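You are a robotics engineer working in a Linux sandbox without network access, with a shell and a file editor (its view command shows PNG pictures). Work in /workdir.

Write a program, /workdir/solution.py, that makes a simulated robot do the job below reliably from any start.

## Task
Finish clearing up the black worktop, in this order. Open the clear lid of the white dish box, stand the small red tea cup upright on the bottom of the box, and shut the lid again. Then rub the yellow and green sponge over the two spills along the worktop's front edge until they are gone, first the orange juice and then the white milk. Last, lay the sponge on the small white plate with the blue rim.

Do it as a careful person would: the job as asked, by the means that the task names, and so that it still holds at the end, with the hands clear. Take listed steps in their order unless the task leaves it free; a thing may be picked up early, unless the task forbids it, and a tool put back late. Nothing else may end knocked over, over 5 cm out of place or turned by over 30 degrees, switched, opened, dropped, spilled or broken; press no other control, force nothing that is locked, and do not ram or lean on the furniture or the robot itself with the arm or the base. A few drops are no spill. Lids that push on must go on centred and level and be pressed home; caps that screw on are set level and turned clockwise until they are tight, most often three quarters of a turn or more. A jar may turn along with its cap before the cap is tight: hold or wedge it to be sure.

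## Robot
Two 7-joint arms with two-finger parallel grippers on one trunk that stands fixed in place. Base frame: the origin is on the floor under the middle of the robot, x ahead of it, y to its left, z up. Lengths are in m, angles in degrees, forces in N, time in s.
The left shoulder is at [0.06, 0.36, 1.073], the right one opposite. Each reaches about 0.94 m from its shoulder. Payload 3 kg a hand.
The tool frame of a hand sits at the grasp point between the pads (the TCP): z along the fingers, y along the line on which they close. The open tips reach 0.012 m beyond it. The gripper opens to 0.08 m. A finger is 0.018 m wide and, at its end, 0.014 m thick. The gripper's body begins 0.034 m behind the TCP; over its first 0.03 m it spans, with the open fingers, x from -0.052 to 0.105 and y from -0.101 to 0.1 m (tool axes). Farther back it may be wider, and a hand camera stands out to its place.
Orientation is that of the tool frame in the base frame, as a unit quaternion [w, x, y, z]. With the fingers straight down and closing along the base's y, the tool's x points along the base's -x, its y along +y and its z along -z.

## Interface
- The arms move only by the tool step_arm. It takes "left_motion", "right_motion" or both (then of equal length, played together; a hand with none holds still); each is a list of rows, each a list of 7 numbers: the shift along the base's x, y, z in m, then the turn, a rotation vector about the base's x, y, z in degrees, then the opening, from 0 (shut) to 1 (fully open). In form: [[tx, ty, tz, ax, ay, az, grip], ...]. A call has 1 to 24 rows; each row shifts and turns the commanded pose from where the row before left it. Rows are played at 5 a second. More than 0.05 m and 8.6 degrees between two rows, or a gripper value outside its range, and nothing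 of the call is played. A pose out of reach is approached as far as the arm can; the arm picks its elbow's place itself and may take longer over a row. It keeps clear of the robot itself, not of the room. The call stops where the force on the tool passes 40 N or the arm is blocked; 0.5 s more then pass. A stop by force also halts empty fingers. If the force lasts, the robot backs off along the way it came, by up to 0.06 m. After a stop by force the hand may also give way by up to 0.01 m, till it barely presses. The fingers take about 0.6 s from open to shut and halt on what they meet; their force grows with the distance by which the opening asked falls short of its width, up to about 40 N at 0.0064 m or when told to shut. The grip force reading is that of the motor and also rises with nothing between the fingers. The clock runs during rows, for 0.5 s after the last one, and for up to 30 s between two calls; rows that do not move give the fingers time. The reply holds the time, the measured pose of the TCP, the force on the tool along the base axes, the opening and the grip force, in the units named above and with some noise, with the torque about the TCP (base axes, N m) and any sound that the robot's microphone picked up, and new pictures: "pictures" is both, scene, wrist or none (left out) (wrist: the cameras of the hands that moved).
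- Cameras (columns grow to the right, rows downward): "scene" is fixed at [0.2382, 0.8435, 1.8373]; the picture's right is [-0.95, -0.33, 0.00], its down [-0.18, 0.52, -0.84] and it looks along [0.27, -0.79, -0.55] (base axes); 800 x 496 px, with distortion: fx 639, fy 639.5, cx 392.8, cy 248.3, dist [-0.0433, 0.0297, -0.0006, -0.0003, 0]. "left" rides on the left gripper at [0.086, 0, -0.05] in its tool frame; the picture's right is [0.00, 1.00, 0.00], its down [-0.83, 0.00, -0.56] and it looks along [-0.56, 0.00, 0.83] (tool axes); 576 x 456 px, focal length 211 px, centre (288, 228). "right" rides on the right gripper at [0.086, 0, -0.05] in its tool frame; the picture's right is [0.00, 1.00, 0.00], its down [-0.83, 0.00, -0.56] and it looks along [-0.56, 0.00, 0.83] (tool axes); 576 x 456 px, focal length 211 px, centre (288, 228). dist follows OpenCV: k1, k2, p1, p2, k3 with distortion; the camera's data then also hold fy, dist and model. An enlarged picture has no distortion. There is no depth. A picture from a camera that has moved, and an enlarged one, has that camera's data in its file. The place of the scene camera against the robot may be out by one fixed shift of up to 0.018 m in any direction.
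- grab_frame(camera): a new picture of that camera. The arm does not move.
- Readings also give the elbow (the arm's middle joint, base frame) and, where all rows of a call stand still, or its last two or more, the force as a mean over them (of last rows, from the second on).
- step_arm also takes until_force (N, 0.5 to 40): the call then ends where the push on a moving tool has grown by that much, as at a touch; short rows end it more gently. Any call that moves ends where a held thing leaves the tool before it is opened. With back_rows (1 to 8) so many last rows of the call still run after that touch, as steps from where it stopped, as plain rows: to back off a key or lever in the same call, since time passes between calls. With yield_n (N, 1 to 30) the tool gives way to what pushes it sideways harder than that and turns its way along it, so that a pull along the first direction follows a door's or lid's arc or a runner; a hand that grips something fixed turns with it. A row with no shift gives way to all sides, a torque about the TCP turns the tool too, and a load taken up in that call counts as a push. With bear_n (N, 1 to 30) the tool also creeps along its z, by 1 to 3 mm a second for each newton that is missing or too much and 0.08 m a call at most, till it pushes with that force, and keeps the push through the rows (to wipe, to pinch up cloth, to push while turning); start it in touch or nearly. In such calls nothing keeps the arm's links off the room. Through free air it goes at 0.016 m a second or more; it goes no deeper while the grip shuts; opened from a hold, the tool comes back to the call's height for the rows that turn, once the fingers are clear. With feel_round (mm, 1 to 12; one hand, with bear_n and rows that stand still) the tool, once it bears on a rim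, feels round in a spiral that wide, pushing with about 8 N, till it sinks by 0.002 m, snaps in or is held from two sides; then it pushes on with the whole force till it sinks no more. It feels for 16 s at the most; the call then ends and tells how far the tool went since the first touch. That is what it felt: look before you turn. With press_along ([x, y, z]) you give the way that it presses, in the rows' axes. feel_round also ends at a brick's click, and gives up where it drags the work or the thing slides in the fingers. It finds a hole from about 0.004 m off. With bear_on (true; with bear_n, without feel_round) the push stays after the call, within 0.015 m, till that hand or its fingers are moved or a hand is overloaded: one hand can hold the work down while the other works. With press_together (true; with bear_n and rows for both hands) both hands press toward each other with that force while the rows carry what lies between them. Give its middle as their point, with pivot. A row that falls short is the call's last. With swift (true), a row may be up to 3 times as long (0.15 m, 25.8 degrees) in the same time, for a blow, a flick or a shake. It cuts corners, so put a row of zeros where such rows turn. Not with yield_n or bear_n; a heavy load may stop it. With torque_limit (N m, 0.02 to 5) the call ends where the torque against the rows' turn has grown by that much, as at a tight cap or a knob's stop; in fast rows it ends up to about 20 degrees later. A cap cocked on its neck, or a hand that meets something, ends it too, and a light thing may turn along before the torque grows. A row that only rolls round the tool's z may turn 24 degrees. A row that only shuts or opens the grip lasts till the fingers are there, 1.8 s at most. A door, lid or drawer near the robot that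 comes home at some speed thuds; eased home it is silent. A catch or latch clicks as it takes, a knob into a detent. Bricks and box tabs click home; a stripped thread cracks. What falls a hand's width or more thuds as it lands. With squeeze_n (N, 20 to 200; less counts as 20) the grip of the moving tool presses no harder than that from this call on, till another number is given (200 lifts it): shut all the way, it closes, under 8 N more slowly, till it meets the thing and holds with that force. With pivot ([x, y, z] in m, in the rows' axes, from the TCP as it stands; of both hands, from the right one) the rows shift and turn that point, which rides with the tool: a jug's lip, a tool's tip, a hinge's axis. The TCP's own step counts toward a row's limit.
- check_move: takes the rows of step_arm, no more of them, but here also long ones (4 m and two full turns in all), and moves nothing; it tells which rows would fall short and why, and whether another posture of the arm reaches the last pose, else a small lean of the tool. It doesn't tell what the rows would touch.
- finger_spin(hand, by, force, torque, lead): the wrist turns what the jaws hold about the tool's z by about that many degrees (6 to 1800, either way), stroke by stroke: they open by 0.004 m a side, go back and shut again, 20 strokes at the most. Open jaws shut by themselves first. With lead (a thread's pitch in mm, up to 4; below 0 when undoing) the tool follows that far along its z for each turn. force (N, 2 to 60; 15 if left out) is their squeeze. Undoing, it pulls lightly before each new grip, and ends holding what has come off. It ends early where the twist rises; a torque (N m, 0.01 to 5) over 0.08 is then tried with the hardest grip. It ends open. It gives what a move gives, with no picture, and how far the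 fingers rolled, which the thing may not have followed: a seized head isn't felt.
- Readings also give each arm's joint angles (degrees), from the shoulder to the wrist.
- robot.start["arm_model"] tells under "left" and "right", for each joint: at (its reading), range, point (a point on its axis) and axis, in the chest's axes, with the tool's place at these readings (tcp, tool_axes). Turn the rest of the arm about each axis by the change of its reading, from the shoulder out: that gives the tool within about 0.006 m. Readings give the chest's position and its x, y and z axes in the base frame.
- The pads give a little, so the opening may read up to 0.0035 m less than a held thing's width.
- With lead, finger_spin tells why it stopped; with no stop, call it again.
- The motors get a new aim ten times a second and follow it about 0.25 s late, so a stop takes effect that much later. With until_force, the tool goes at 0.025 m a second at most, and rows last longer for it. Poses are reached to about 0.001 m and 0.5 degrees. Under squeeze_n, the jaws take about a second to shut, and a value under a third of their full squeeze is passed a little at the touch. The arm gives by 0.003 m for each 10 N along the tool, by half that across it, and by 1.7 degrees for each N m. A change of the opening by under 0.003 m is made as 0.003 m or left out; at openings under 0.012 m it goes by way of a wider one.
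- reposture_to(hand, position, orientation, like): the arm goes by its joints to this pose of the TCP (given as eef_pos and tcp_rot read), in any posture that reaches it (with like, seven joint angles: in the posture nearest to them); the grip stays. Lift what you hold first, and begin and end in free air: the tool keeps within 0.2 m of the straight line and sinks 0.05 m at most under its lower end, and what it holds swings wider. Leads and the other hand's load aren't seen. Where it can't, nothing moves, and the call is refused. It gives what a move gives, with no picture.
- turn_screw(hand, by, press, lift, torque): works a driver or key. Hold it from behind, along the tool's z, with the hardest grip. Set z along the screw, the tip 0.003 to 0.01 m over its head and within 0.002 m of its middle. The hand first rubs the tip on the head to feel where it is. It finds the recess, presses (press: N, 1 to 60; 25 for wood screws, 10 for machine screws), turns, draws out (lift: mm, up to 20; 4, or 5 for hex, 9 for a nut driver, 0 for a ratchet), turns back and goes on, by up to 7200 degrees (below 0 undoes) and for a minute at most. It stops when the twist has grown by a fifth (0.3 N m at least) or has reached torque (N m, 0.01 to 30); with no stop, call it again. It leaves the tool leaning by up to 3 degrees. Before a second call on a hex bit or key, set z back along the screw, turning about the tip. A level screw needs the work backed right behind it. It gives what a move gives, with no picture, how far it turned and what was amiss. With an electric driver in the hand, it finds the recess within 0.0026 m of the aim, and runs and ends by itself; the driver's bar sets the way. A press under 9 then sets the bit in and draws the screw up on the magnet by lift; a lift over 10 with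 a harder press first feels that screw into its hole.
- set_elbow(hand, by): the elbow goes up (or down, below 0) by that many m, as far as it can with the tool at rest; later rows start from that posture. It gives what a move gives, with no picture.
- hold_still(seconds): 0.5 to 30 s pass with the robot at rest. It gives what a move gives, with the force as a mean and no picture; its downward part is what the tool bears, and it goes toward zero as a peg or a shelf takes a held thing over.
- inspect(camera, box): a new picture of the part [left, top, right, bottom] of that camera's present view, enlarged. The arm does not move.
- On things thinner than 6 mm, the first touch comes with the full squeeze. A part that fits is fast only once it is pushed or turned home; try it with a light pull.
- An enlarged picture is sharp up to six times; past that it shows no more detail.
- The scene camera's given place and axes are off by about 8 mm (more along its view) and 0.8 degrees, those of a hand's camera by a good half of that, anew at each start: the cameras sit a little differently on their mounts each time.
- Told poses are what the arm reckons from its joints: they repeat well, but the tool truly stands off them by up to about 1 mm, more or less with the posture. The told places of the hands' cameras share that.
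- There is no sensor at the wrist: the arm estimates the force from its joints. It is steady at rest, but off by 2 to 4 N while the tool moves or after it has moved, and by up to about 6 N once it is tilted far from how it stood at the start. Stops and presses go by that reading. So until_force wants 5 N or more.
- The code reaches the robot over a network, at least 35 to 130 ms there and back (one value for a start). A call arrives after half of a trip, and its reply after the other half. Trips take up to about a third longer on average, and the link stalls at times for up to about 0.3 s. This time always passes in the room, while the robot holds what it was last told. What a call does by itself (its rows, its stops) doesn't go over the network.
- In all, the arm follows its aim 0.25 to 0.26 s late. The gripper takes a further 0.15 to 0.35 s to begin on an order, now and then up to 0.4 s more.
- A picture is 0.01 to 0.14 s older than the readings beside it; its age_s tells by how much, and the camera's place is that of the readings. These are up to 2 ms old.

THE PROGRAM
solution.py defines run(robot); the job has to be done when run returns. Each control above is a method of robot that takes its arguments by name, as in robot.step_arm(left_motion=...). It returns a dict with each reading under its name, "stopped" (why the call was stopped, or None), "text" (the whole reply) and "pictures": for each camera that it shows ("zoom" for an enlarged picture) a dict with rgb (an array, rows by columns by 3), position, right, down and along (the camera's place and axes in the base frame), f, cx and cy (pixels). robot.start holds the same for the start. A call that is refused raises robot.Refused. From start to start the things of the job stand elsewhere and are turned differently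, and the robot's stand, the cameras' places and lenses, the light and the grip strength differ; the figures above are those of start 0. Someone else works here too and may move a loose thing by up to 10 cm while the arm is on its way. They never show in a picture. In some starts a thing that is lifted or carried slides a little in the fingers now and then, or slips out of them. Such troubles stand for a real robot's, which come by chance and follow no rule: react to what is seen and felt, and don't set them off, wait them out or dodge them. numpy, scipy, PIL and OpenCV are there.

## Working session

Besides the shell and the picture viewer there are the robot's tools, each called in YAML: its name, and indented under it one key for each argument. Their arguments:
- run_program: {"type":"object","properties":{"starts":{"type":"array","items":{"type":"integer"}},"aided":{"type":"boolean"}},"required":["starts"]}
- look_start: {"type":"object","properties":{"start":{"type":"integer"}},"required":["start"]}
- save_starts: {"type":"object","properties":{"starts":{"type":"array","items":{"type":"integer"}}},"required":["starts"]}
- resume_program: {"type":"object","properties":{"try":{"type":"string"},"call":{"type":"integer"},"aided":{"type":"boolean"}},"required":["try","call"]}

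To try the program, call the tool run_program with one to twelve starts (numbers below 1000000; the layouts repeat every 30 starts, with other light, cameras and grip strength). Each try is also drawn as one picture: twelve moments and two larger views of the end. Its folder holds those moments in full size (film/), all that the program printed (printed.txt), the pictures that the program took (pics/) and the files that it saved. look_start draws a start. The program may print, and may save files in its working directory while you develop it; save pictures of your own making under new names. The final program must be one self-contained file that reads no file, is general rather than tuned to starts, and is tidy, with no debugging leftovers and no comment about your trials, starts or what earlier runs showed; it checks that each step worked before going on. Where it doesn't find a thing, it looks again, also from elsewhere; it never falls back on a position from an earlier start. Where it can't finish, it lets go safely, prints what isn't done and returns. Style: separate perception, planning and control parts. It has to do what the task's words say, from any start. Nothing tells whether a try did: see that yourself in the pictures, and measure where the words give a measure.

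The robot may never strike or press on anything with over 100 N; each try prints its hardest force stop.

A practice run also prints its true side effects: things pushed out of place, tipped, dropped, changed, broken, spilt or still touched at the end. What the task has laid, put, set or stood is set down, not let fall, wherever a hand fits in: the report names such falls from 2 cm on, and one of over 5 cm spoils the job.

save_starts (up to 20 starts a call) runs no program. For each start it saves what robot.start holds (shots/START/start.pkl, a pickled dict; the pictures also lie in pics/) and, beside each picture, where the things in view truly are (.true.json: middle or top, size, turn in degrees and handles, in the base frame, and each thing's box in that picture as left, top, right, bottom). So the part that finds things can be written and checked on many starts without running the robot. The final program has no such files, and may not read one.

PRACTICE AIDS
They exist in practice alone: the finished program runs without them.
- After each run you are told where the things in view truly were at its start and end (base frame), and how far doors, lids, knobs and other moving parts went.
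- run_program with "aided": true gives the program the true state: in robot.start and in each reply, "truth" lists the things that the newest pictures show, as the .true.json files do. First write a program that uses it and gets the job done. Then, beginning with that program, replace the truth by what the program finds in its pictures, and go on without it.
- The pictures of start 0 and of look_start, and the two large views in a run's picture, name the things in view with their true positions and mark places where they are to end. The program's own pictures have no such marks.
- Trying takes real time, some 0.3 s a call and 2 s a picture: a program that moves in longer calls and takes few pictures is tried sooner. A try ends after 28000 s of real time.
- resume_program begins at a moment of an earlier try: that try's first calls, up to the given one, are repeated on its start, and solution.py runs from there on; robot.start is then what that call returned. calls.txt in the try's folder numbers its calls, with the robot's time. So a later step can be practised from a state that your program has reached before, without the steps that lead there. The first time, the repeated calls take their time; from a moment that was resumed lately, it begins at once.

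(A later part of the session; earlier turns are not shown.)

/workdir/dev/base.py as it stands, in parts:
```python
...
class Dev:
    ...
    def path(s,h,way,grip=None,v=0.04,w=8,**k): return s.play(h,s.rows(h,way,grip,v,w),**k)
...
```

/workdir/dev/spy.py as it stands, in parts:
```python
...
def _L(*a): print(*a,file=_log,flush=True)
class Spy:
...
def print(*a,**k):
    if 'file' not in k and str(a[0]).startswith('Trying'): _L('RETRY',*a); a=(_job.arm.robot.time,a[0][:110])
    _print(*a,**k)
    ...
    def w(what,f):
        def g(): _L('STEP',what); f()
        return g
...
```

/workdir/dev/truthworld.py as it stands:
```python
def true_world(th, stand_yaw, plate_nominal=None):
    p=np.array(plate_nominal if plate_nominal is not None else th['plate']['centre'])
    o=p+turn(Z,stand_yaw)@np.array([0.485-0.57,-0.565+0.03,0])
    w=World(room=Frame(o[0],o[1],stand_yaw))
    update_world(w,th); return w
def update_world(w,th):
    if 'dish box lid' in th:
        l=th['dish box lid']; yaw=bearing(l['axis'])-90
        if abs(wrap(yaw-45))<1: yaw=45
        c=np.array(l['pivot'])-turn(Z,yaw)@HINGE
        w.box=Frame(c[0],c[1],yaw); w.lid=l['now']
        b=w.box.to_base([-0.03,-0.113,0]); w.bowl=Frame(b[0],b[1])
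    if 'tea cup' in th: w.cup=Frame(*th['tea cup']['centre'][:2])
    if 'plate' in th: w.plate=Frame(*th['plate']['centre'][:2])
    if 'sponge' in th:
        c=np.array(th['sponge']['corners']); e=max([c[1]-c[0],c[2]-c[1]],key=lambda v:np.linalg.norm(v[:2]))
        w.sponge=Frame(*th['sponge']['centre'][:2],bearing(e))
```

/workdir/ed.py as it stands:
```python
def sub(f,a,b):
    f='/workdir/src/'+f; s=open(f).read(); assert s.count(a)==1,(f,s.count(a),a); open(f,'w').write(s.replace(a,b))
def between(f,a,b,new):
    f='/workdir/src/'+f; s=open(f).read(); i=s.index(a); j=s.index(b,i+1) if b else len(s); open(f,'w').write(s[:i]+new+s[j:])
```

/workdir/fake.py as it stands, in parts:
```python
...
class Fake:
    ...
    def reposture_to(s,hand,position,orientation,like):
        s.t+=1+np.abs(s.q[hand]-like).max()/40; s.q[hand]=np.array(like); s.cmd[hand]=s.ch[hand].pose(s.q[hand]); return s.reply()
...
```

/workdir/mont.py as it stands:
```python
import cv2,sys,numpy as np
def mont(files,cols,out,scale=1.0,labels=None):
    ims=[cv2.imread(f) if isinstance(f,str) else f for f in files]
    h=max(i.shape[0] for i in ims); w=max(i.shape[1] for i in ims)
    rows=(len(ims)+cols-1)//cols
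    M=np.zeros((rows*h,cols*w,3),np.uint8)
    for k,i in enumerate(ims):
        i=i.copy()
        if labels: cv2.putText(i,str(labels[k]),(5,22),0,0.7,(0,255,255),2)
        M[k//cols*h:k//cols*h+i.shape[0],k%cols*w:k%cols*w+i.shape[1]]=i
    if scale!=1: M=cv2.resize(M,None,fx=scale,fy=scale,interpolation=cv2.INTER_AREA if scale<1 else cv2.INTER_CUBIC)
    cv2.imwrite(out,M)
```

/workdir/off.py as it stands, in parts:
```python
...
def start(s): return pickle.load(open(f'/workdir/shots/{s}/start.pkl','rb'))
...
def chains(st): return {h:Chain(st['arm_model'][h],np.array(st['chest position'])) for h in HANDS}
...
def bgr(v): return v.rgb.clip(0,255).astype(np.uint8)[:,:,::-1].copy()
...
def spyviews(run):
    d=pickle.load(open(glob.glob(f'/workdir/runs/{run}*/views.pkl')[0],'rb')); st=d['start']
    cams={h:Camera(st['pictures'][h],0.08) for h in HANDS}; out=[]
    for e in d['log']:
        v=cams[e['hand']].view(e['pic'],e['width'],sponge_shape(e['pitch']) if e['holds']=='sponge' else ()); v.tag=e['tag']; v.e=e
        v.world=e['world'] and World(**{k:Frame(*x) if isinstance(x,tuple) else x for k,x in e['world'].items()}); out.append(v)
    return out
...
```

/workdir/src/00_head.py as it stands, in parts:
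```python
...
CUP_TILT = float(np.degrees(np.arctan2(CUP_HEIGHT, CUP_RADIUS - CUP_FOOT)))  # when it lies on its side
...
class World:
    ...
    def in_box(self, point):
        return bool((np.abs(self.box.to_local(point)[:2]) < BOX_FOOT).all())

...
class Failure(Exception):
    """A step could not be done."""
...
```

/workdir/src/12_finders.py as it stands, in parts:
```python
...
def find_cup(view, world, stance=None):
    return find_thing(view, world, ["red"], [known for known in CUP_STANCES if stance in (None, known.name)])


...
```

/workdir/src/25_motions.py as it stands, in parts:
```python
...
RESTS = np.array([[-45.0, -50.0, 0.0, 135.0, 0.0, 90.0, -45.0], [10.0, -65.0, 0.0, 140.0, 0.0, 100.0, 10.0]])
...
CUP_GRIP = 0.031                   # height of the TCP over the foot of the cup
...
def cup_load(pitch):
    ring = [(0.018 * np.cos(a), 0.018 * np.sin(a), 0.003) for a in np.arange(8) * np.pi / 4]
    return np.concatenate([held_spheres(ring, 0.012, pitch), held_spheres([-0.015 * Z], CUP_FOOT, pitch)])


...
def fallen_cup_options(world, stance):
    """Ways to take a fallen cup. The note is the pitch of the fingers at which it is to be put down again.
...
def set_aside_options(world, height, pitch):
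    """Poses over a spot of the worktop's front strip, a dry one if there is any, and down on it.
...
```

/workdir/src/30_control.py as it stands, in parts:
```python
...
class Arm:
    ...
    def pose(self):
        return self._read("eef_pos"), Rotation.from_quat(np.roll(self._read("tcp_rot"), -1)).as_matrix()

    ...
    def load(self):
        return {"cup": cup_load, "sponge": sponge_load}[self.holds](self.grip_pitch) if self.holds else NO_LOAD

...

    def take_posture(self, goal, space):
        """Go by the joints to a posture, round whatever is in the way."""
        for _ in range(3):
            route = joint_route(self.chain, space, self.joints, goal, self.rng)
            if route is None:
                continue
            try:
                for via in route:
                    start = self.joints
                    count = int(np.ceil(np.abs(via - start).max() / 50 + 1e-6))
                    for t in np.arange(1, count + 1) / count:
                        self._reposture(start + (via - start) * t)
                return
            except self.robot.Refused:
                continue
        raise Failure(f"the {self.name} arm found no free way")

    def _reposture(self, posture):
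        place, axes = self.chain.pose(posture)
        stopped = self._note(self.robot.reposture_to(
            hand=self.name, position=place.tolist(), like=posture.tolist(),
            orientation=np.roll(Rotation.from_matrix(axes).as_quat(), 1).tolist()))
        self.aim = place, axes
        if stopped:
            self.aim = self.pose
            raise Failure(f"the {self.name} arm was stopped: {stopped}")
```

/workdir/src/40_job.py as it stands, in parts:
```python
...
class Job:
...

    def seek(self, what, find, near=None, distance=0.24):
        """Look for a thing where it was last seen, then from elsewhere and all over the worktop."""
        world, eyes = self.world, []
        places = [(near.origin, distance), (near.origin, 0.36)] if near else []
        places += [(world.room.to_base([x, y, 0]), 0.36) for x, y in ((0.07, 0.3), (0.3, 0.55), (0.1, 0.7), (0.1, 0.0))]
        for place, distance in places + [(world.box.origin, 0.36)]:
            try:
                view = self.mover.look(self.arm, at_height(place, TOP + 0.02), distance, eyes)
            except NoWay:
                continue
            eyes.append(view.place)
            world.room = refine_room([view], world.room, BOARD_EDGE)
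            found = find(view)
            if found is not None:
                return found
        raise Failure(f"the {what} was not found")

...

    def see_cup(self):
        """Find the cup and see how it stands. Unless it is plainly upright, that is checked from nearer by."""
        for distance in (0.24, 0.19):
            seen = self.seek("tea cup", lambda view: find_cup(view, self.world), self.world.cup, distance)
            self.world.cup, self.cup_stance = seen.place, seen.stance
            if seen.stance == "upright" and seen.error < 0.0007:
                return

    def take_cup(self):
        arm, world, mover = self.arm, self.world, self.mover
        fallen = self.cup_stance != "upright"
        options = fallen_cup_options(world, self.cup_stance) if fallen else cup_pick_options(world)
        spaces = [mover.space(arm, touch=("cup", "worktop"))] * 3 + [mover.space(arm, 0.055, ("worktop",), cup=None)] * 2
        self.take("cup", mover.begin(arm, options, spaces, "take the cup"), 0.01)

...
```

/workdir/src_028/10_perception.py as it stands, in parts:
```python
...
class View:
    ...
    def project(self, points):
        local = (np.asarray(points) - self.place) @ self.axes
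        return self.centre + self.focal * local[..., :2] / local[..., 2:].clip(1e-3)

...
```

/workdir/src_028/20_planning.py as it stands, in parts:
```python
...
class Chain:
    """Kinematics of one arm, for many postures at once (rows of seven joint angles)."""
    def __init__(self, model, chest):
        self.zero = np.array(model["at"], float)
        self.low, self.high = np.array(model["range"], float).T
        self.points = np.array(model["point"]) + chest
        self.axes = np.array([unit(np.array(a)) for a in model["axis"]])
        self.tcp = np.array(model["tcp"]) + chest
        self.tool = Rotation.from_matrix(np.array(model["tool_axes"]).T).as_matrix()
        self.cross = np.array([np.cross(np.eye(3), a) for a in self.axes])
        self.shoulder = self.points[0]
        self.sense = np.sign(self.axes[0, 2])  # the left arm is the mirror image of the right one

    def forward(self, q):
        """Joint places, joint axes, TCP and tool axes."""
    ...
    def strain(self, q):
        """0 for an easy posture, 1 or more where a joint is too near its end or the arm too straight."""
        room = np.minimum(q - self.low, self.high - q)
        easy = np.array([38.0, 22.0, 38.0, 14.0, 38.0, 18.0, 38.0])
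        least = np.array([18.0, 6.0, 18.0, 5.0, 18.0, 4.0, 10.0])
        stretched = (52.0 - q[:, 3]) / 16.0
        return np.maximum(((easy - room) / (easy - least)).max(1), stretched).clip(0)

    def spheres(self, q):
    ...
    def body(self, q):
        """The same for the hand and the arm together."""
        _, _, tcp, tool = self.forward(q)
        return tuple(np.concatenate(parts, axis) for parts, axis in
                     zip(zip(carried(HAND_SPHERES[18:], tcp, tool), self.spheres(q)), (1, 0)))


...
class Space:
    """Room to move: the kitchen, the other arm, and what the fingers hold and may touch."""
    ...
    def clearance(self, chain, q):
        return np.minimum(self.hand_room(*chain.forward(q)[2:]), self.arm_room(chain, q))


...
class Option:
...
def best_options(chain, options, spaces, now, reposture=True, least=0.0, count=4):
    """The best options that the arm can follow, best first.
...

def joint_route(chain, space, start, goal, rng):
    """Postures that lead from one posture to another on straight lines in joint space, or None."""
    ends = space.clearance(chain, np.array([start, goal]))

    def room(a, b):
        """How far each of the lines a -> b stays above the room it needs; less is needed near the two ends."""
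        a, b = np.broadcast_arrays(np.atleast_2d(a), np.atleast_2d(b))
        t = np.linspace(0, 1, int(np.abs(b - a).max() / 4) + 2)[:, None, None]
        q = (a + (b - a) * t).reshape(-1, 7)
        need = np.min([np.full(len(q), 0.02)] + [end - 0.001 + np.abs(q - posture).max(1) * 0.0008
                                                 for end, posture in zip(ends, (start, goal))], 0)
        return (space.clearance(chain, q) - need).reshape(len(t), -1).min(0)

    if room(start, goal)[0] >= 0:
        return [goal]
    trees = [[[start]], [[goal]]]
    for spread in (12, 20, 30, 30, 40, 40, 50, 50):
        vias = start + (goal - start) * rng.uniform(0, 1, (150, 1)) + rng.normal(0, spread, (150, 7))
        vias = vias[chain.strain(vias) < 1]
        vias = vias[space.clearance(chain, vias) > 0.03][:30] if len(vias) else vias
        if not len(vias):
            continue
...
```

```bash
cd /workdir; cat dev/spy.py dev/dropcup.py off.py ed.py mkc.sh; ls runs | tail -20; ls runs/030_*; cat runs/030_start6*/printed.txt | tail -30
```

```text
import pickle, time as _time, traceback, sys as _sys
np.set_printoptions(precision=4,suppress=True,linewidth=200,legacy='1.25')
_log=open('log.txt','w')
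def _L(*a): print(*a,file=_log,flush=True)
class Spy:
    def __init__(s,robot):
        s._r=robot; s.start=robot.start; s.Refused=robot.Refused; s.th={t['name']:t for t in robot.start.get('truth',[])}; s.time=0; s.n=0
    def __getattr__(s,n):
        def call(**k):
            r=getattr(s._r,n)(**k); s.n+=1
            if 'time' in r: s.time=r['time']
            if r.get('stopped') and 'as much as was asked' not in r['stopped']: print(s.time,'STOP',n,r['stopped'][:110])
            h='left' if 'left_motion' in k or k.get('hand')=='left' else 'right'
            if 'time' in r and n!='grab_frame': _L(s.n,s.time,n,h,{a:b for a,b in k.items() if a in('until_force','squeeze_n')},r.get(h+'_eef_pos'),'F',r.get(h+'_force'),'w',r.get(h+'_gripper_width'),r.get(h+'_gripper_force'),'q',r.get(h+'_joint angles'),r.get('stopped') or '',{a:b for a,b in r.items() if 'sound' in a and b})
            if 'truth' in r and r.get('pictures'): s.th.update({t['name']:t for t in r['truth']})
            if r.get('pictures'): s.pic=r['pictures']
            return r
        return call
_views=[]
def _wrap_view():
    old=Arm.view
    def view(arm):
        v=old(arm); f=_sys._getframe(1); tag=f.f_code.co_name+'<'+f.f_back.f_code.co_name
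        _L('   view',len(_views),tag)
        _views.append(dict(tag=tag,hand=arm.name,pic=arm.robot.pic[arm.name],width=arm.width,holds=arm.holds,pitch=arm.grip_pitch,truth=dict(arm.robot.th),world=_job and {k:(x and (x.x,x.y,x.yaw) if isinstance(x,Frame) else x) for k,x in vars(_job.world).items()}))
        return v
    Arm.view=view
_wrap_view(); _job=None
def _trace(name):
    old=globals()[name]
    def f(*a,**k):
        r=old(*a,**k); _L('      ',name,len(r) if isinstance(r,np.ndarray) else r); return r
    globals()[name]=f
for _n in ('find_cup','find_sponge','find_plate','find_lid','fit_tab','refine_box','find_bowl','find_rest','find_spill','find_room'): _trace(_n)
_print=print
def print(*a,**k):
    if 'file' not in k and str(a[0]).startswith('Trying'): _L('RETRY',*a); a=(_job.arm.robot.time,a[0][:110])
    _print(*a,**k)
_run=run
_init=Job.__init__
def _ji(s,robot):
    global _job
    _init(s,robot); _job=s
Job.__init__=_ji
_steps=Job.steps
def _js(s):
    def w(what,f):
        def g(): _L('STEP',what); f()
        return g
    st=_steps(s)
    if 'PATCH' in globals(): st=PATCH(s,st)
    return [(what,w(what,f)) for what,f in st]
Job.steps=_js
def run(robot):
    robot=Spy(robot)
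    try: _run(robot); print('cpu',round(_time.process_time()))
    finally: pickle.dump(dict(start={k:v for k,v in robot.start.items()},log=_views),open('views.pkl','wb'))

def PATCH(job,steps):
    import zlib
    global fallen_cup_options
    arm,world=job.arm,job.world
    rng=np.random.default_rng(zlib.crc32(arm.robot.start['pictures']['left']['rgb'].tobytes()))
    mode=MODES[int(rng.integers(len(MODES)))]
    old=job.take_cup; done=[]; oldf=fallen_cup_options
    def take_cup():
        global fallen_cup_options
        if mode=='flip' and len(done)==1 and job.cup_stance=='lying':
            def flipped(w,s):
                out=[]
                for o in oldf(w,s):
                    if o.cost>=10:
                        a=o.poses[2][1]; toward=(-a[:,0])@w.cup.axes[:,0]>0; g=o.note+(-95 if toward else 95)
                        if abs(g)<85: out.append(replace(o,note=g,cost=o.cost-10+abs(g)/10))
                return out
            fallen_cup_options=flipped; done.append(1)
        try: old()
        finally: fallen_cup_options=oldf
        if done: return
        done.append(1); print('DROP mode',mode)
        if mode=='flip':
            arm.grip_pitch=80; job.cup_stance='lying'; return
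        if mode=='box':
            o=job.mover.begin(arm,cup_place_options(world.box,world.bowl,arm.grip_pitch),[job.mover.space(arm,MAX_OPENING,("worktop",))]*2,'x')
        p,a=arm.aim; yaw=bearing(-a[:,0])
        if mode=='box': arm.go([(p,hand_axes(yaw,arm.grip_pitch+rng.uniform(15,30)))])
        else: arm.go([(at_height(p,TOP+0.14),turn(world.room.axes[:,0],rng.uniform(-25,25))@hand_axes(yaw,arm.grip_pitch+rng.uniform(25,40)))])
        g=arm.grip; arm.set_fingers(0.075); arm.set_fingers(g*MAX_OPENING)
    job.take_cup=take_cup
    see=job.see_cup
    def see_cup():
        see(); t=arm.robot.th.get('tea cup',{}); print('seen',job.cup_stance,world.room.to_local(world.cup.origin)[:2].round(3),round(wrap(world.cup.yaw-world.room.yaw)),'truth',world.room.to_local(t['centre']).round(3),t['tilt'])
    job.see_cup=see_cup
    return steps[:2]
MODES=['tilt','flip','box']
"""offline helpers: load the solution's parts and a start"""
import glob,pickle,json,time
for _f in sorted(glob.glob('/workdir/src/*.py')): exec(compile(open(_f).read(),_f,'exec'))
exec(open('/workdir/dev/truthworld.py').read())
from mont import mont
np.set_printoptions(precision=3,suppress=True,linewidth=200)
def truth(s):
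    th={}
    for c in ['scene','right','left']:
        for t in json.load(open(f'/workdir/shots/{s}/pics/000_{c}.true.json'))['things']: th.setdefault(t['name'],t)
    return th
def start(s): return pickle.load(open(f'/workdir/shots/{s}/start.pkl','rb'))
def tworld(s): return true_world(truth(s),45 if s%30 in (3,8,19,21) else 0,[0.52,0.02,0.831] if s%30==27 else None)
def chains(st): return {h:Chain(st['arm_model'][h],np.array(st['chest position'])) for h in HANDS}
def loadpic(f):
    p=json.load(open(f[:-3]+'json')); p={k:(np.array(v) if isinstance(v,list) else v) for k,v in p.items()}
    p['rgb']=cv2.imread(f)[:,:,::-1].copy(); return p
def parked(ch,h):
    c,r=ch[h].body(np.array([-10,-35,0,95,0,120,-10.])); return c[0],r
def runviews(run):
    """views of a collecting run, with tag, truth and true world"""
    d=pickle.load(open(f'/workdir/runs/{run}/views.pkl','rb')); st=d['start']
    cams={h:Camera(st['pictures'][h],0.08) for h in HANDS}; out=[]
    for e in d['log']:
        v=cams[e['hand']].view(e['pic'],e['width']); v.tag=e['tag']; v.e=e; v.world=World(room=Frame(*e['room'])); update_world(v.world,e['truth']); out.append(v)
    return out
def startviews(n):
    st=start(n); return [Camera(st['pictures'][h],0.08).view(st['pictures'][h],0.08) for h in HANDS]
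def bgr(v): return v.rgb.clip(0,255).astype(np.uint8)[:,:,::-1].copy()
def overlay(v,pts,box=None,k=3,col=(0,0,255)):
    im=bgr(v); x0,y0,x1,y1=box or (0,0,576,456)
    im=cv2.resize((255*(im[y0:y1,x0:x1]/255.)**0.7).astype(np.uint8),None,fx=k,fy=k,interpolation=cv2.INTER_CUBIC)
    for p in v.project(np.asarray(pts).reshape(-1,3)):
        if np.abs(p).max()<2000: cv2.circle(im,(int(round((p[0]-x0+.5)*k-.5)),int(round((p[1]-y0+.5)*k-.5))),1,col,-1)
    return im
def allviews(f='v/V.pkl'):
    out=[]
    for d in pickle.load(open('/workdir/'+f,'rb')):
        v=View.__new__(View); v.__dict__=d; out.append(v)
    return out
def spyviews(run):
    d=pickle.load(open(glob.glob(f'/workdir/runs/{run}*/views.pkl')[0],'rb')); st=d['start']
    cams={h:Camera(st['pictures'][h],0.08) for h in HANDS}; out=[]
    for e in d['log']:
        v=cams[e['hand']].view(e['pic'],e['width'],sponge_shape(e['pitch']) if e['holds']=='sponge' else ()); v.tag=e['tag']; v.e=e
        v.world=e['world'] and World(**{k:Frame(*x) if isinstance(x,tuple) else x for k,x in e['world'].items()}); out.append(v)
    return out
def stripim(v,w):
    bare,wet=wet_strip(v,w); px=v.project(w.room.to_base(STRIP)); rgb=np.stack([sample(v.rgb[...,c],px) for c in (2,1,0)],-1)
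    im=(255*(rgb/255).clip(0,1)**0.7).astype(np.uint8); im[~bare]//=3
    for n,c in zip(SPILLS,((0,0,255),(255,255,0))): cv2.drawContours(im,cv2.findContours(wet[n].astype(np.uint8),cv2.RETR_LIST,cv2.CHAIN_APPROX_NONE)[0],-1,c,1)
    return im
def sub(f,a,b):
    f='/workdir/src/'+f; s=open(f).read(); assert s.count(a)==1,(f,s.count(a),a); open(f,'w').write(s.replace(a,b))
def between(f,a,b,new):
    f='/workdir/src/'+f; s=open(f).read(); i=s.index(a); j=s.index(b,i+1) if b else len(s); open(f,'w').write(s[:i]+new+s[j:])
#!/bin/bash
cd /workdir; cat src/*.py "$@" > solution.py; python3 -m py_compile solution.py
027_start128
027_start133
027_start134
027_start135
028_start145
028_start158
029_start0
029_start1
029_start2
029_start3
029_start4
029_start5
030_start10
030_start11
030_start12
030_start4
030_start5
030_start6
030_start7
030_start8
runs/030_start10:
calls.txt
film
film.png
log.txt
pics
printed.txt
solution.py
views.pkl

runs/030_start11:
calls.txt
film
film.png
log.txt
pics
printed.txt
solution.py
views.pkl

runs/030_start12:
calls.txt
film
film.png
log.txt
pics
printed.txt
solution.py
views.pkl

runs/030_start4:
calls.txt
film
film.png
log.txt
pics
printed.txt
solution.py
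views.pkl

runs/030_start5:
calls.txt
film
film.png
log.txt
pics
printed.txt
solution.py
views.pkl

runs/030_start6:
calls.txt
film
film.png
log.txt
pics
printed.txt
solution.py
views.pkl

runs/030_start7:
calls.txt
film
film.png
log.txt
pics
printed.txt
solution.py
views.pkl

runs/030_start8:
calls.txt
film
film.png
log.txt
pics
printed.txt
solution.py
views.pkl
seen upright [0.063 0.269] 14 truth [0.063 0.269 0.842] 0
DROP mode box
75.4 Trying again, as the cup is not in the hand.
seen lying [0.357 0.209] -56 truth [0.352 0.211 0.847] 77
86.6 Trying again, as the right arm has no way to take the cup.
seen lying [0.373 0.209] 178 truth [0.352 0.213 0.847] 77
103.8 Trying again, as the left arm has no way to take the cup.
seen lying [0.363 0.212] -174 truth [0.352 0.213 0.847] 77
139.3 STOP reposture_to stopped (right hand): the held thing left the tool; the commanded pose is now the measured one
141.4 Trying again, as the right arm was stopped: stopped (right hand): the held thing left the tool; the commanded 
seen lying [0.103 0.404] -40 truth [0.099 0.406 0.842] 77
seen lying [0.072 0.354] -29 truth [0.068 0.356 0.842] 77
198.9 Trying again, as the right hand met something: stopped in row 7 (right hand): the force on the tool changed by
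seen lying [0.072 0.354] -29 truth [0.068 0.356 0.842] 77
Not done, as the right arm found no free way: stand the cup in the box.
223.5 Trying again, as the right arm found no free way.
226.0 Trying again, as the right arm found no free way.
228.6 Trying again, as the right arm found no free way.
231.1 Trying again, as the right arm found no free way.
233.6 Trying again, as the right arm found no free way.
cpu 18
```

```bash
cd /workdir; tail -40 runs/030_start6/log.txt | cut -c1-260; tail -25 runs/030_start6/calls.txt | cut -c1-400
```

```text
127 190.1 step_arm right {} [0.4632, -0.1768, 0.9257] F [-0.4, 1.7, 1.8] w 0.0799 0.1 q [56.2, -6.2, -35.6, 151.2, 39.5, 30.6, 6.8]  {}
   view 20 confirm<take
       find_cup Sighting(place=Frame(x=0.45983126876858904, y=-0.15656746992071127, yaw=329.71647822673015), stance='lying', error=2.75966731003531e-05)
129 191.6 step_arm right {} [0.4633, -0.1715, 0.8801] F [0.0, 0.0, 1.0] w 0.0799 0.1 q [57.9, 3.5, -34.7, 149.0, 56.0, 29.3, -6.5]  {}
130 193.8 step_arm right {'until_force': 10} [0.4638, -0.1632, 0.8535] F [-0.4, -0.2, 2.5] w 0.0799 0.0 q [57.2, 9.5, -32.0, 146.8, 65.2, 29.3, -13.1] stopped in row 7 (right hand): the force on the tool changed by as much as was asked; the commanded pose now 
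131 195.4 step_arm right {} [0.463, -0.1773, 0.9253] F [-0.6, -0.7, -0.4] w 0.0799 0.1 q [54.9, -6.1, -34.3, 151.3, 39.8, 30.6, 6.6]  {}
132 198.9 step_arm right {'until_force': 20} [0.3933, -0.1772, 0.9253] F [1.2, 0.6, 0.9] w 0.0799 0.1 q [51.6, -18.0, -28.0, 164.0, 33.6, 25.0, 14.5]  {}
RETRY Trying again, as the right hand met something: stopped in row 7 (right hand): the force on the tool changed by as much as was asked; the commanded pose now lies on the row's line, as far along as the tool got.
STEP stand the cup in the box
133 200.7 reposture_to right {} [0.4693, -0.156, 1.0063] F [-1.0, 0.8, -0.6] w 0.0799 0.2 q [39.8, -6.0, -14.7, 133.8, 3.3, 61.3, 23.6]  {}
134 201.4 step_arm right {} [0.4697, -0.1559, 1.0063] F [-1.0, 0.6, -0.4] w 0.0799 0.1 q [39.8, -6.0, -14.7, 133.8, 3.4, 61.2, 23.6]  {}
   view 21 look<seek
       find_cup Sighting(place=Frame(x=0.4590873447507174, y=-0.156215369582528, yaw=-29.887576650218573), stance='lying', error=7.87573045769908e-05)
136 202.5 reposture_to right {} [0.4697, -0.1558, 1.0038] F [-0.8, 0.7, 0.3] w 0.0799 0.0 q [39.8, -5.8, -14.7, 133.9, 3.5, 60.9, 23.5]  {}
137 203.3 step_arm right {} [0.4697, -0.1558, 1.0039] F [-0.7, 0.7, 0.3] w 0.0799 0.2 q [39.8, -5.8, -14.7, 133.9, 3.5, 60.9, 23.5]  {}
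   view 22 look<seek
       find_cup Sighting(place=Frame(x=0.45902447119536455, y=-0.15637150800183067, yaw=-29.693742117569688), stance='lying', error=8.614588750343065e-05)
139 205.0 reposture_to right {} [0.4524, -0.0352, 1.0899] F [-0.2, 0.7, 0.4] w 0.0799 0.2 q [39.6, -14.5, 0.1, 136.4, -0.7, 42.9, 21.7]  {}
140 206.3 reposture_to right {} [0.4588, -0.1667, 0.9282] F [1.4, 0.1, 0.6] w 0.0799 0.1 q [40.9, -6.8, -15.9, 153.5, 12.7, 24.3, 40.1]  {}
141 207.1 step_arm right {} [0.459, -0.1667, 0.9284] F [1.5, 0.1, 0.6] w 0.0799 0.0 q [40.8, -6.8, -15.8, 153.5, 12.3, 24.3, 40.2]  {}
   view 23 confirm<take
       find_cup Sighting(place=Frame(x=0.4597898959724753, y=-0.1568645254420511, yaw=329.7757311763105), stance='lying', error=4.675526051606334e-05)
143 208.6 step_arm right {} [0.4611, -0.1645, 0.8827] F [1.0, 0.8, 1.3] w 0.0799 0.1 q [42.6, 1.6, -15.3, 152.8, 23.8, 17.5, 31.2]  {}
144 210.6 step_arm right {'until_force': 10} [0.4629, -0.1591, 0.849] F [0.8, 0.9, 1.3] w 0.0799 0.0 q [41.4, 8.5, -11.5, 150.7, 35.1, 13.5, 22.6]  {}
145 212.8 step_arm right {'squeeze_n': 20} [0.463, -0.1591, 0.8492] F [0.8, 1.0, 1.3] w 0.0562 17.4 q [41.4, 8.5, -11.5, 150.7, 35.1, 13.5, 22.6]  {}
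146 214.3 step_arm right {} [0.4599, -0.1667, 0.928] F [0.6, 0.5, 0.5] w 0.0562 16.9 q [40.4, -6.6, -15.4, 153.3, 12.5, 24.4, 40.0]  {}
147 216.6 reposture_to right {} [0.4137, -0.0658, 1.09] F [0.6, 0.8, 0.3] w 0.0565 17.4 q [14.5, -31.7, 29.3, 156.7, 22.3, 18.8, 51.7]  {}
148 218.6 reposture_to right {} [0.3798, -0.0435, 1.0632] F [0.4, 2.3, 0.1] w 0.0562 17.5 q [-11.3, -56.7, 73.9, 160.4, 32.6, 13.0, 63.6]  {}
149 221.0 hold_still right {} [0.3796, -0.0434, 1.0632] F [0.4, 2.3, 0.1] w 0.0562 17.1 q [-11.2, -56.7, 73.8, 160.4, 32.5, 13.0, 63.6]  {}
150 223.5 hold_still right {} [0.3797, -0.0434, 1.0632] F [0.4, 2.4, 0.0] w 0.0562 17.3 q [-11.2, -56.7, 73.8, 160.4, 32.5, 13.0, 63.6]  {}
RETRY Trying again, as the right arm found no free way.
151 226.0 hold_still right {} [0.3796, -0.0434, 1.0632] F [0.4, 2.3, 0.1] w 0.0562 17.4 q [-11.2, -56.7, 73.8, 160.4, 32.5, 13.0, 63.6]  {}
RETRY Trying again, as the right arm found no free way.
152 228.6 hold_still right {} [0.3796, -0.0434, 1.0632] F [0.4, 2.4, 0.0] w 0.0562 16.8 q [-11.2, -56.7, 73.8, 160.4, 32.5, 13.0, 63.6]  {}
RETRY Trying again, as the right arm found no free way.
153 231.1 hold_still right {} [0.3796, -0.0434, 1.0632] F [0.3, 2.4, 0.0] w 0.0562 17.0 q [-11.2, -56.7, 73.8, 160.4, 32.5, 13.0, 63.6]  {}
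RETRY Trying again, as the right arm found no free way.
154 233.6 hold_still right {} [0.3797, -0.0434, 1.0632] F [0.4, 2.4, 0.1] w 0.0562 17.5 q [-11.2, -56.7, 73.8, 160.4, 32.5, 13.0, 63.6]  {}
RETRY Trying again, as the right arm found no free way.
155 236.1 hold_still right {} [0.3796, -0.0434, 1.0632] F [0.3, 2.3, 0.1] w 0.0562 17.6 q [-11.2, -56.7, 73.8, 160.4, 32.5, 13.0, 63.6]  {}
131 195.4 s step_arm
132 198.9 s step_arm
133 200.7 s reposture_to
134 201.4 s step_arm
135 201.5 s grab_frame
136 202.5 s reposture_to
137 203.3 s step_arm
138 203.4 s grab_frame
139 205.0 s reposture_to
140 206.3 s reposture_to
141 207.1 s step_arm
142 207.3 s grab_frame
143 208.6 s step_arm
144 210.6 s step_arm
145 212.8 s step_arm
146 214.3 s step_arm
147 216.6 s reposture_to
148 218.6 s reposture_to
149 221.0 s hold_still
150 223.5 s hold_still
151 226.0 s hold_still
152 228.6 s hold_still
153 231.1 s hold_still
154 233.6 s hold_still
155 236.1 s hold_still
```

```bash
cd /workdir; python3 - <<'E'
from off import *
d=pickle.load(open('runs/030_start6/views.pkl','rb')); st=d['start']
ch=chains(st)['right']; print(ch.low,ch.high)
q=np.array([-11.2, -56.7, 73.8, 160.4, 32.5, 13.0, 63.6]); print(ch.strain(q[None]))
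v=spyviews('030_start6')[-1]; w=v.world; w.cup=None
sp=Space(w,(ch2:=chains(st)['left'].body(RESTS[0]))[0][0:1][0:1][0].reshape(-1,3) if 0 else (chains(st)['left'].body(RESTS[0])[0][0],chains(st)['left'].body(RESTS[0])[1]),0.056)
print(sp.clearance(ch,q[None]), sp.clearance(ch,RESTS))
print(joint_route(ch,sp,q,RESTS[0],np.random.default_rng(0)))
pickle.dump(dict(model=st['arm_model'],chest=st['chest position']),open('/tmp/m.pkl','wb'))
open('dev/probe.py','w').write('''
MODEL=%r
CHEST=%r
def run(robot):
    ch=Chain(MODEL,np.array(CHEST)); q=np.array(robot.start['right_joint angles']); print(q)
    for goal in [RESTS[0],RESTS[1],np.array([40.4, -6.6, -15.4, 153.3, 12.5, 24.4, 40.0]),np.array([-30,-60,90,150,30,20,80.]),np.array([-40,-70,110,140,50,20,90.])]:
        n=int(np.ceil(np.abs(goal-q).max()/50)); p=q+(goal-q)/n; place,axes=ch.pose(p)
        try:
            r=robot.reposture_to(hand='right',position=place.tolist(),like=p.tolist(),orientation=np.roll(Rotation.from_matrix(axes).as_quat(),1).tolist())
            print('ok',p.round(),r['right_joint angles'],r['stopped'])
            place,axes=ch.pose(q)
            r=robot.reposture_to(hand='right',position=place.tolist(),like=q.tolist(),orientation=np.roll(Rotation.from_matrix(axes).as_quat(),1).tolist())
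        except robot.Refused as e: print('REF',p.round(),e)
'''%(json.loads(json.dumps(st['arm_model']['right'],default=lambda a:a.tolist())),list(map(float,st['chest position']))))
E
./mkc.sh dev/probe.py
```

```text
[-164.  -99. -164.    6. -164.  -33. -209.] [164.  99. 164. 174. 164. 179. 119.]
[0.044]
[0.108] [0.067 0.101]
[array([-45., -50.,   0., 135.,   0.,  90., -45.])]
```

resume_program:
  try: "030_start6"
  call: 148
  aided: true

```text
start 6: the program ran to its end; ended at 235 s after 10 calls; force stops 0; side effects: tea cup tipped; tea cup is still touched; picture: runs/031_start6/film.png
truly, at the start (base frame, m): dish box lid middle [0.687, -0.285, 1.081], turned to -0.0 degrees (shut 0.0, open 80.0); tea cup middle [0.449, -0.24, 0.842], turned -90.0 degrees; dish box top [0.69, -0.285, 0.825], turned -90.0 degrees; sponge middle [0.592, 0.043, 0.836]; plate middle [0.47, 0.02, 0.831], turned -90.0 degrees
truly, at the end (base frame, m): dish box lid middle [0.896, -0.286, 1.16], turned to 76.2 degrees (shut 0.0, open 80.0); tea cup middle [0.412, 0.022, 0.866], turned -13.0 degrees; dish box top [0.693, -0.285, 0.825], turned -90.0 degrees; sponge middle [0.592, 0.043, 0.836]; plate middle [0.469, 0.021, 0.833], turned -90.0 degrees; gas hob right knob middle [0.515, 0.335, 0.88], turned to 0.0 degrees (shut 0.0, open 160.0); dish box middle [0.693, -0.285, 0.904], turned -90.0 degrees
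truly, parts that move: dish box lid turns from 0 (shut) to 80 (open) degrees: -0 at the start, -0 to 76.2 on the way, 76.2 at the end; dish cupboard door turns from 0 (shut) to 88 (open) degrees: 0 at the start, 0 to 0 on the way, 0 at the end; bowl cupboard door turns from 0 (shut) to 92 (open) degrees: 0 at the start, 0 to 0 on the way, 0 at the end; gas hob right knob turns from 0 (shut) to 160 (open) degrees: 0 at the start, 0 to 0 on the way, 0 at the end
[-11.3 -56.7  73.9 160.4  32.6  13.   63.6]
ok [-23. -54.  49. 152.  22.  39.  27.] [-21.8, -53.7, 48.7, 152.0, 20.2, 38.3, 28.7] None
ok [ -1. -61.  37. 150.  16.  56.  37.] [-0.8, -60.9, 37.0, 150.3, 16.4, 56.4, 36.4] None
ok [ 15. -32.  29. 157.  23.  19.  52.] [14.1, -31.7, 29.7, 156.8, 22.5, 18.8, 52.2] None
ok [-30. -60.  90. 150.  30.  20.  80.] [-30.1, -59.8, 90.0, 149.9, 29.6, 20.0, 80.2] None
ok [-40. -70. 110. 140.  50.  20.  90.] [-40.1, -69.8, 109.9, 140.0, 49.6, 20.1, 90.3] None
REF [-40. -70. 110. 140.  50.  20.  90.] it found no way there; nothing moved
```

```bash
cd /workdir; python3 - <<'E'
from off import *
d=pickle.load(open('runs/030_start6/views.pkl','rb')); st=d['start']
C=chains(st); ch=C['right']
q=np.array([-11.2, -56.7, 73.8, 160.4, 32.5, 13.0, 63.6])
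v=spyviews('030_start6')[-1]; w=v.world; cup=w.cup; opts=fallen_cup_options(w,'lying'); w.cup=None
oth=C['left'].body(RESTS[0]); oth=(oth[0][0],oth[1])
for pitch in (-CUP_TILT+20,-CUP_TILT+10,CUP_TILT-20,CUP_TILT-10):
    sp=Space(w,oth,0.08,('worktop',),cup_load(pitch))
    b=best_options(ch,set_aside_options(w,CUP_GRIP,pitch),[sp]*2,q)
    print(round(pitch),[ (o.posture.round(),round(o.cost,1)) for o in b[:2]])
E
```

```text
-53 [(array([-10.,   2., -21., 150.,  70.,  59.,  33.]), 1.2), (array([ -6.,   3., -25., 150.,  70.,  59.,  33.]), 1.2)]
-63 [(array([-10.,   2., -21., 150.,  70.,  59.,  33.]), 2.2), (array([ -6.,   3., -25., 150.,  70.,  59.,  33.]), 2.2)]
53 [(array([-42., -59., 104., 161.,  27.,   9.,  71.]), 1.6), (array([-43., -54.,  99., 162.,   3.,   8.,  89.]), 2.1)]
63 [(array([-43., -67., 110., 167.,  26.,   1.,  78.]), 2.4), (array([-42., -59., 104., 161.,  27.,   9.,  71.]), 2.6)]
```

```bash
cd /workdir; python3 - <<'E'
from ed import *
sub('20_planning.py','''the left arm is the mirror image of the right one
''','''the left arm is the mirror image of the right one
        self.barred = []                       # postures that the arm could not be brought into
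''')
sub('20_planning.py','''        return np.maximum(((easy - room) / (easy - least)).max(1), stretched).clip(0)
''','''        barred = [2 - np.abs(q - posture).max(1) / 20 for posture in self.barred]
        return np.max([((easy - room) / (easy - least)).max(1), stretched, *barred], 0).clip(0)
''')
sub('20_planning.py','def joint_route(chain, space, start, goal, rng):','def joint_route(chain, space, start, goal, rng, direct=True):')
sub('20_planning.py','    if room(start, goal)[0] >= 0:','    if direct and room(start, goal)[0] >= 0:')
between('30_control.py','    def take_posture(','    def _reposture(','''    def take_posture(self, goal, space):
        """Go by the joints to a posture, round whatever is in the way. Where the robot refuses, by another route."""
        for attempt in range(4):
            route = joint_route(self.chain, space, self.joints, goal, self.rng, direct=not attempt)
            with contextlib.suppress(self.robot.Refused):
                for via in route or ():
                    start = self.joints
                    count = int(np.ceil(np.abs(via - start).max() / 50 + 1e-6))
                    for t in np.arange(1, count + 1) / count:
                        self._reposture(start + (via - start) * t)
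                if route:
                    return
        self.chain.barred.append(goal)
        raise Failure(f"the {self.name} arm found no free way")

''')
E
python3 - <<'E'
import os; os.chdir('/workdir')
from off import *
V=spyviews('030_start10')
for i,v in enumerate(V): print(i,v.tag,v.e['hand'])
ims=[]
for i in (10,11):
    v=V[i]; t=v.e['truth'].get('tea cup'); p=v.project(np.array(t['centre'])).astype(int); print(p,t)
    x0,y0=max(p[0]-80,0),max(p[1]-60,0)
    ims.append(cv2.resize(bgr(v)[y0:y0+120,x0:x0+160],None,fx=4,fy=4,interpolation=cv2.INTER_CUBIC))
cv2.imwrite('v/a.png',np.hstack(ims))
E
cat runs/030_start10/printed.txt
```

```text
0 survey<open_lid right
1 sight_tab<swing_lid right
2 survey<open_lid right
3 look<stow_cup right
4 look<seek right
5 confirm<take right
6 confirm<take right
7 confirm<take right
8 look<seek right
9 look<seek right
10 look<seek left
11 look<seek left
[253 304] {'name': 'tea cup', 'centre': [0.861, -0.338, 0.847], 'size': [0.06, 0.06, 0.045], 'yaw': -144.0, 'tilt': 77, 'foot_top_z': [0.804, 0.89]}
[256 303] {'name': 'tea cup', 'centre': [0.861, -0.338, 0.847], 'size': [0.06, 0.06, 0.045], 'yaw': -144.0, 'tilt': 77, 'foot_top_z': [0.804, 0.89]}
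seen upright [0.024 0.274] -1 truth [0.02  0.274 0.842] 0
DROP mode box
77.3 Trying again, as the cup is not in the hand.
seen lying [0.372 0.215] -49 truth [0.366 0.216 0.847] 77
85.7 Trying again, as the right arm has no way to take the cup.
seen upright [0.358 0.22 ] -42 truth [0.366 0.226 0.847] 77
The worktop is cleared.
cpu 12
```

View /workdir/v/a.png

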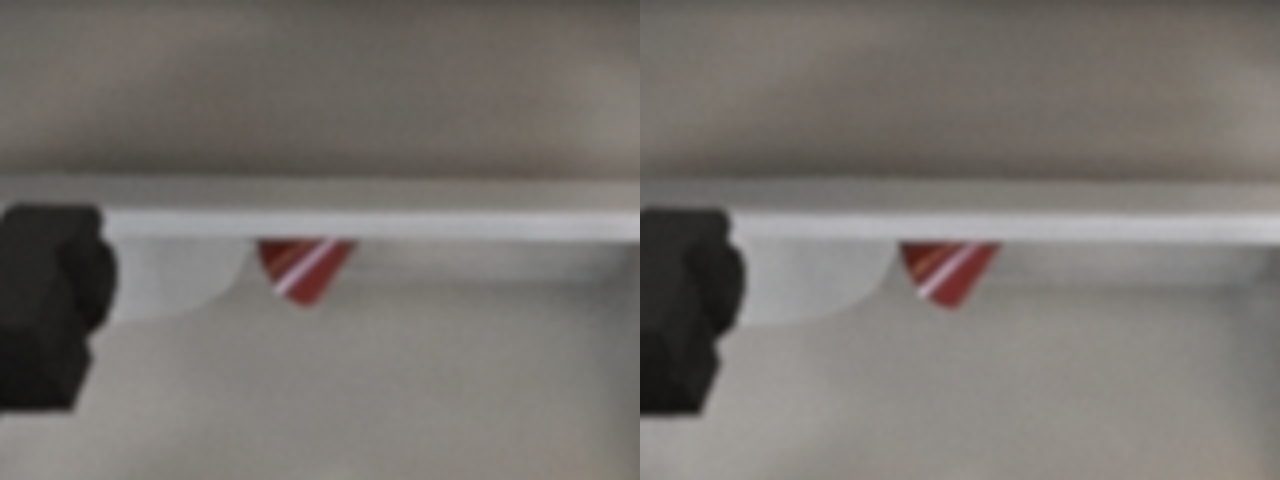

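```bash
cd /workdir; cat > t30.py <<'E'
from off import *
import sys,os
rows=[]
for r in sorted(glob.glob('runs/02[7-9]_*')+glob.glob('runs/030_*')):
    try: V=spyviews(os.path.basename(r)+'/')
    except Exception as e:
        V=None
    if V is None: continue
    for i,v in enumerate(V):
        if v.tag=='look<seek' and v.world and v.e['holds'] is None and v.world.lid>60:
            s=find_cup(v,v.world)
            if s: print(r[5:],i,s.stance,'box' if v.world.in_box(s.place.origin) else 'top',round(s.error*1000,2))
E
sed -i 's#runs/{run}\*/views.pkl#runs/{run.rstrip("/")}{"" if run.endswith("/") else "*"}/views.pkl#' off.py; sed -i "s#f'/workdir/runs/{run.rstrip(\"/\")}#f'/workdir/runs/{run.rstrip(\"/\")}#" off.py; python3 t30.py | awk '{k=$3" "$4" "$5; if($3=="upside")k="ud "$5; else k=$3" "$4; a[k]=a[k]" "$NF} END{for(k in a)print k":"a[k]}'
```

```text
lying box: 0.0 0.05 0.35 0.63 0.38 0.07 0.12 0.35 0.37 0.12 0.03 0.38 0.38 0.51 0.19 0.07 0.06 0.33 0.25 0.05 0.08 0.37 0.47 1.4 1.39 1.06
upright box: 0.09 0.05 0.26 0.03 0.1 0.14 0.16 0.2 2.57 2.44 0.11
ud box: 0.79
lying top: 0.11 0.14 0.13 0.13 0.12 0.06 0.09 0.1 0.08 0.09 0.21 0.15 0.23 0.21 0.14 0.14 0.26 0.26 0.13 0.16 0.2 0.17 0.12 0.12 0.21 0.17 0.12 0.11 0.2 0.15
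upright top: 0.31 0.07 0.21 0.14 0.03 0.09 0.06 0.1 0.15 0.12 0.13 0.12 0.33 0.1 0.16 0.13 0.21 0.1 0.15 0.0 0.05 0.2 0.16 0.1 0.13 0.17 0.09 0.11 0.0 0.2 0.02 0.2 0.23 0.07 0.09 0.02 0.08 0.12 0.13
ud top: 0.33 0.37 0.39 0.38 0.34 0.37 0.36 0.34 0.51 0.56 0.39 0.38 0.54 0.51
```

```bash
cd /workdir; python3 - <<'E'
from ed import *
sub('40_job.py','''    def seek(self, what, find, near=None, distance=0.24):
        """Look for a thing where it was last seen, then from elsewhere and all over the worktop."""
        world, eyes = self.world, []
''','''    def seek(self, what, find, near=None, distance=0.24, eyes=None):
        """Look for a thing where it was last seen, then all over the worktop. `eyes` gathers the places looked from."""
        world, eyes = self.world, [] if eyes is None else eyes
''')
between('40_job.py','    def see_cup(','    def take_cup(','''    def see_cup(self):
        """Find the cup and see how it stands. Unless it is plainly upright, that is checked from elsewhere."""
        world, sightings, eyes = self.world, [], []
        for distance in (0.24, 0.19, 0.27):
            sightings.append(self.seek("tea cup", lambda view: find_cup(view, world), world.cup, distance, eyes))
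            seen = min(sightings, key=lambda sighting: sighting.error)
            world.cup, self.cup_stance = seen.place, seen.stance
            if seen.error < 0.0007 and (seen.stance == "upright" or len(sightings) > 1):
                return
        if seen.error > 0.0018:
            raise Failure("it was not made out how the cup stands")

''')
E
python3 - <<'E'
s=open('/workdir/dev/spy.py').read()
s=s.replace("            r=getattr(s._r,n)(**k); s.n+=1\n","""            try: r=getattr(s._r,n)(**k); s.n+=1
            except s.Refused as e:
                print(s.time,'REFUSED',n,str(e)[:80]); _L('REFUSED',n,k.get('like'),e); raise
""")
open('/workdir/dev/spy.py','w').write(s)
E
./mkc.sh dev/spy.py
```

```text
(no output)
```

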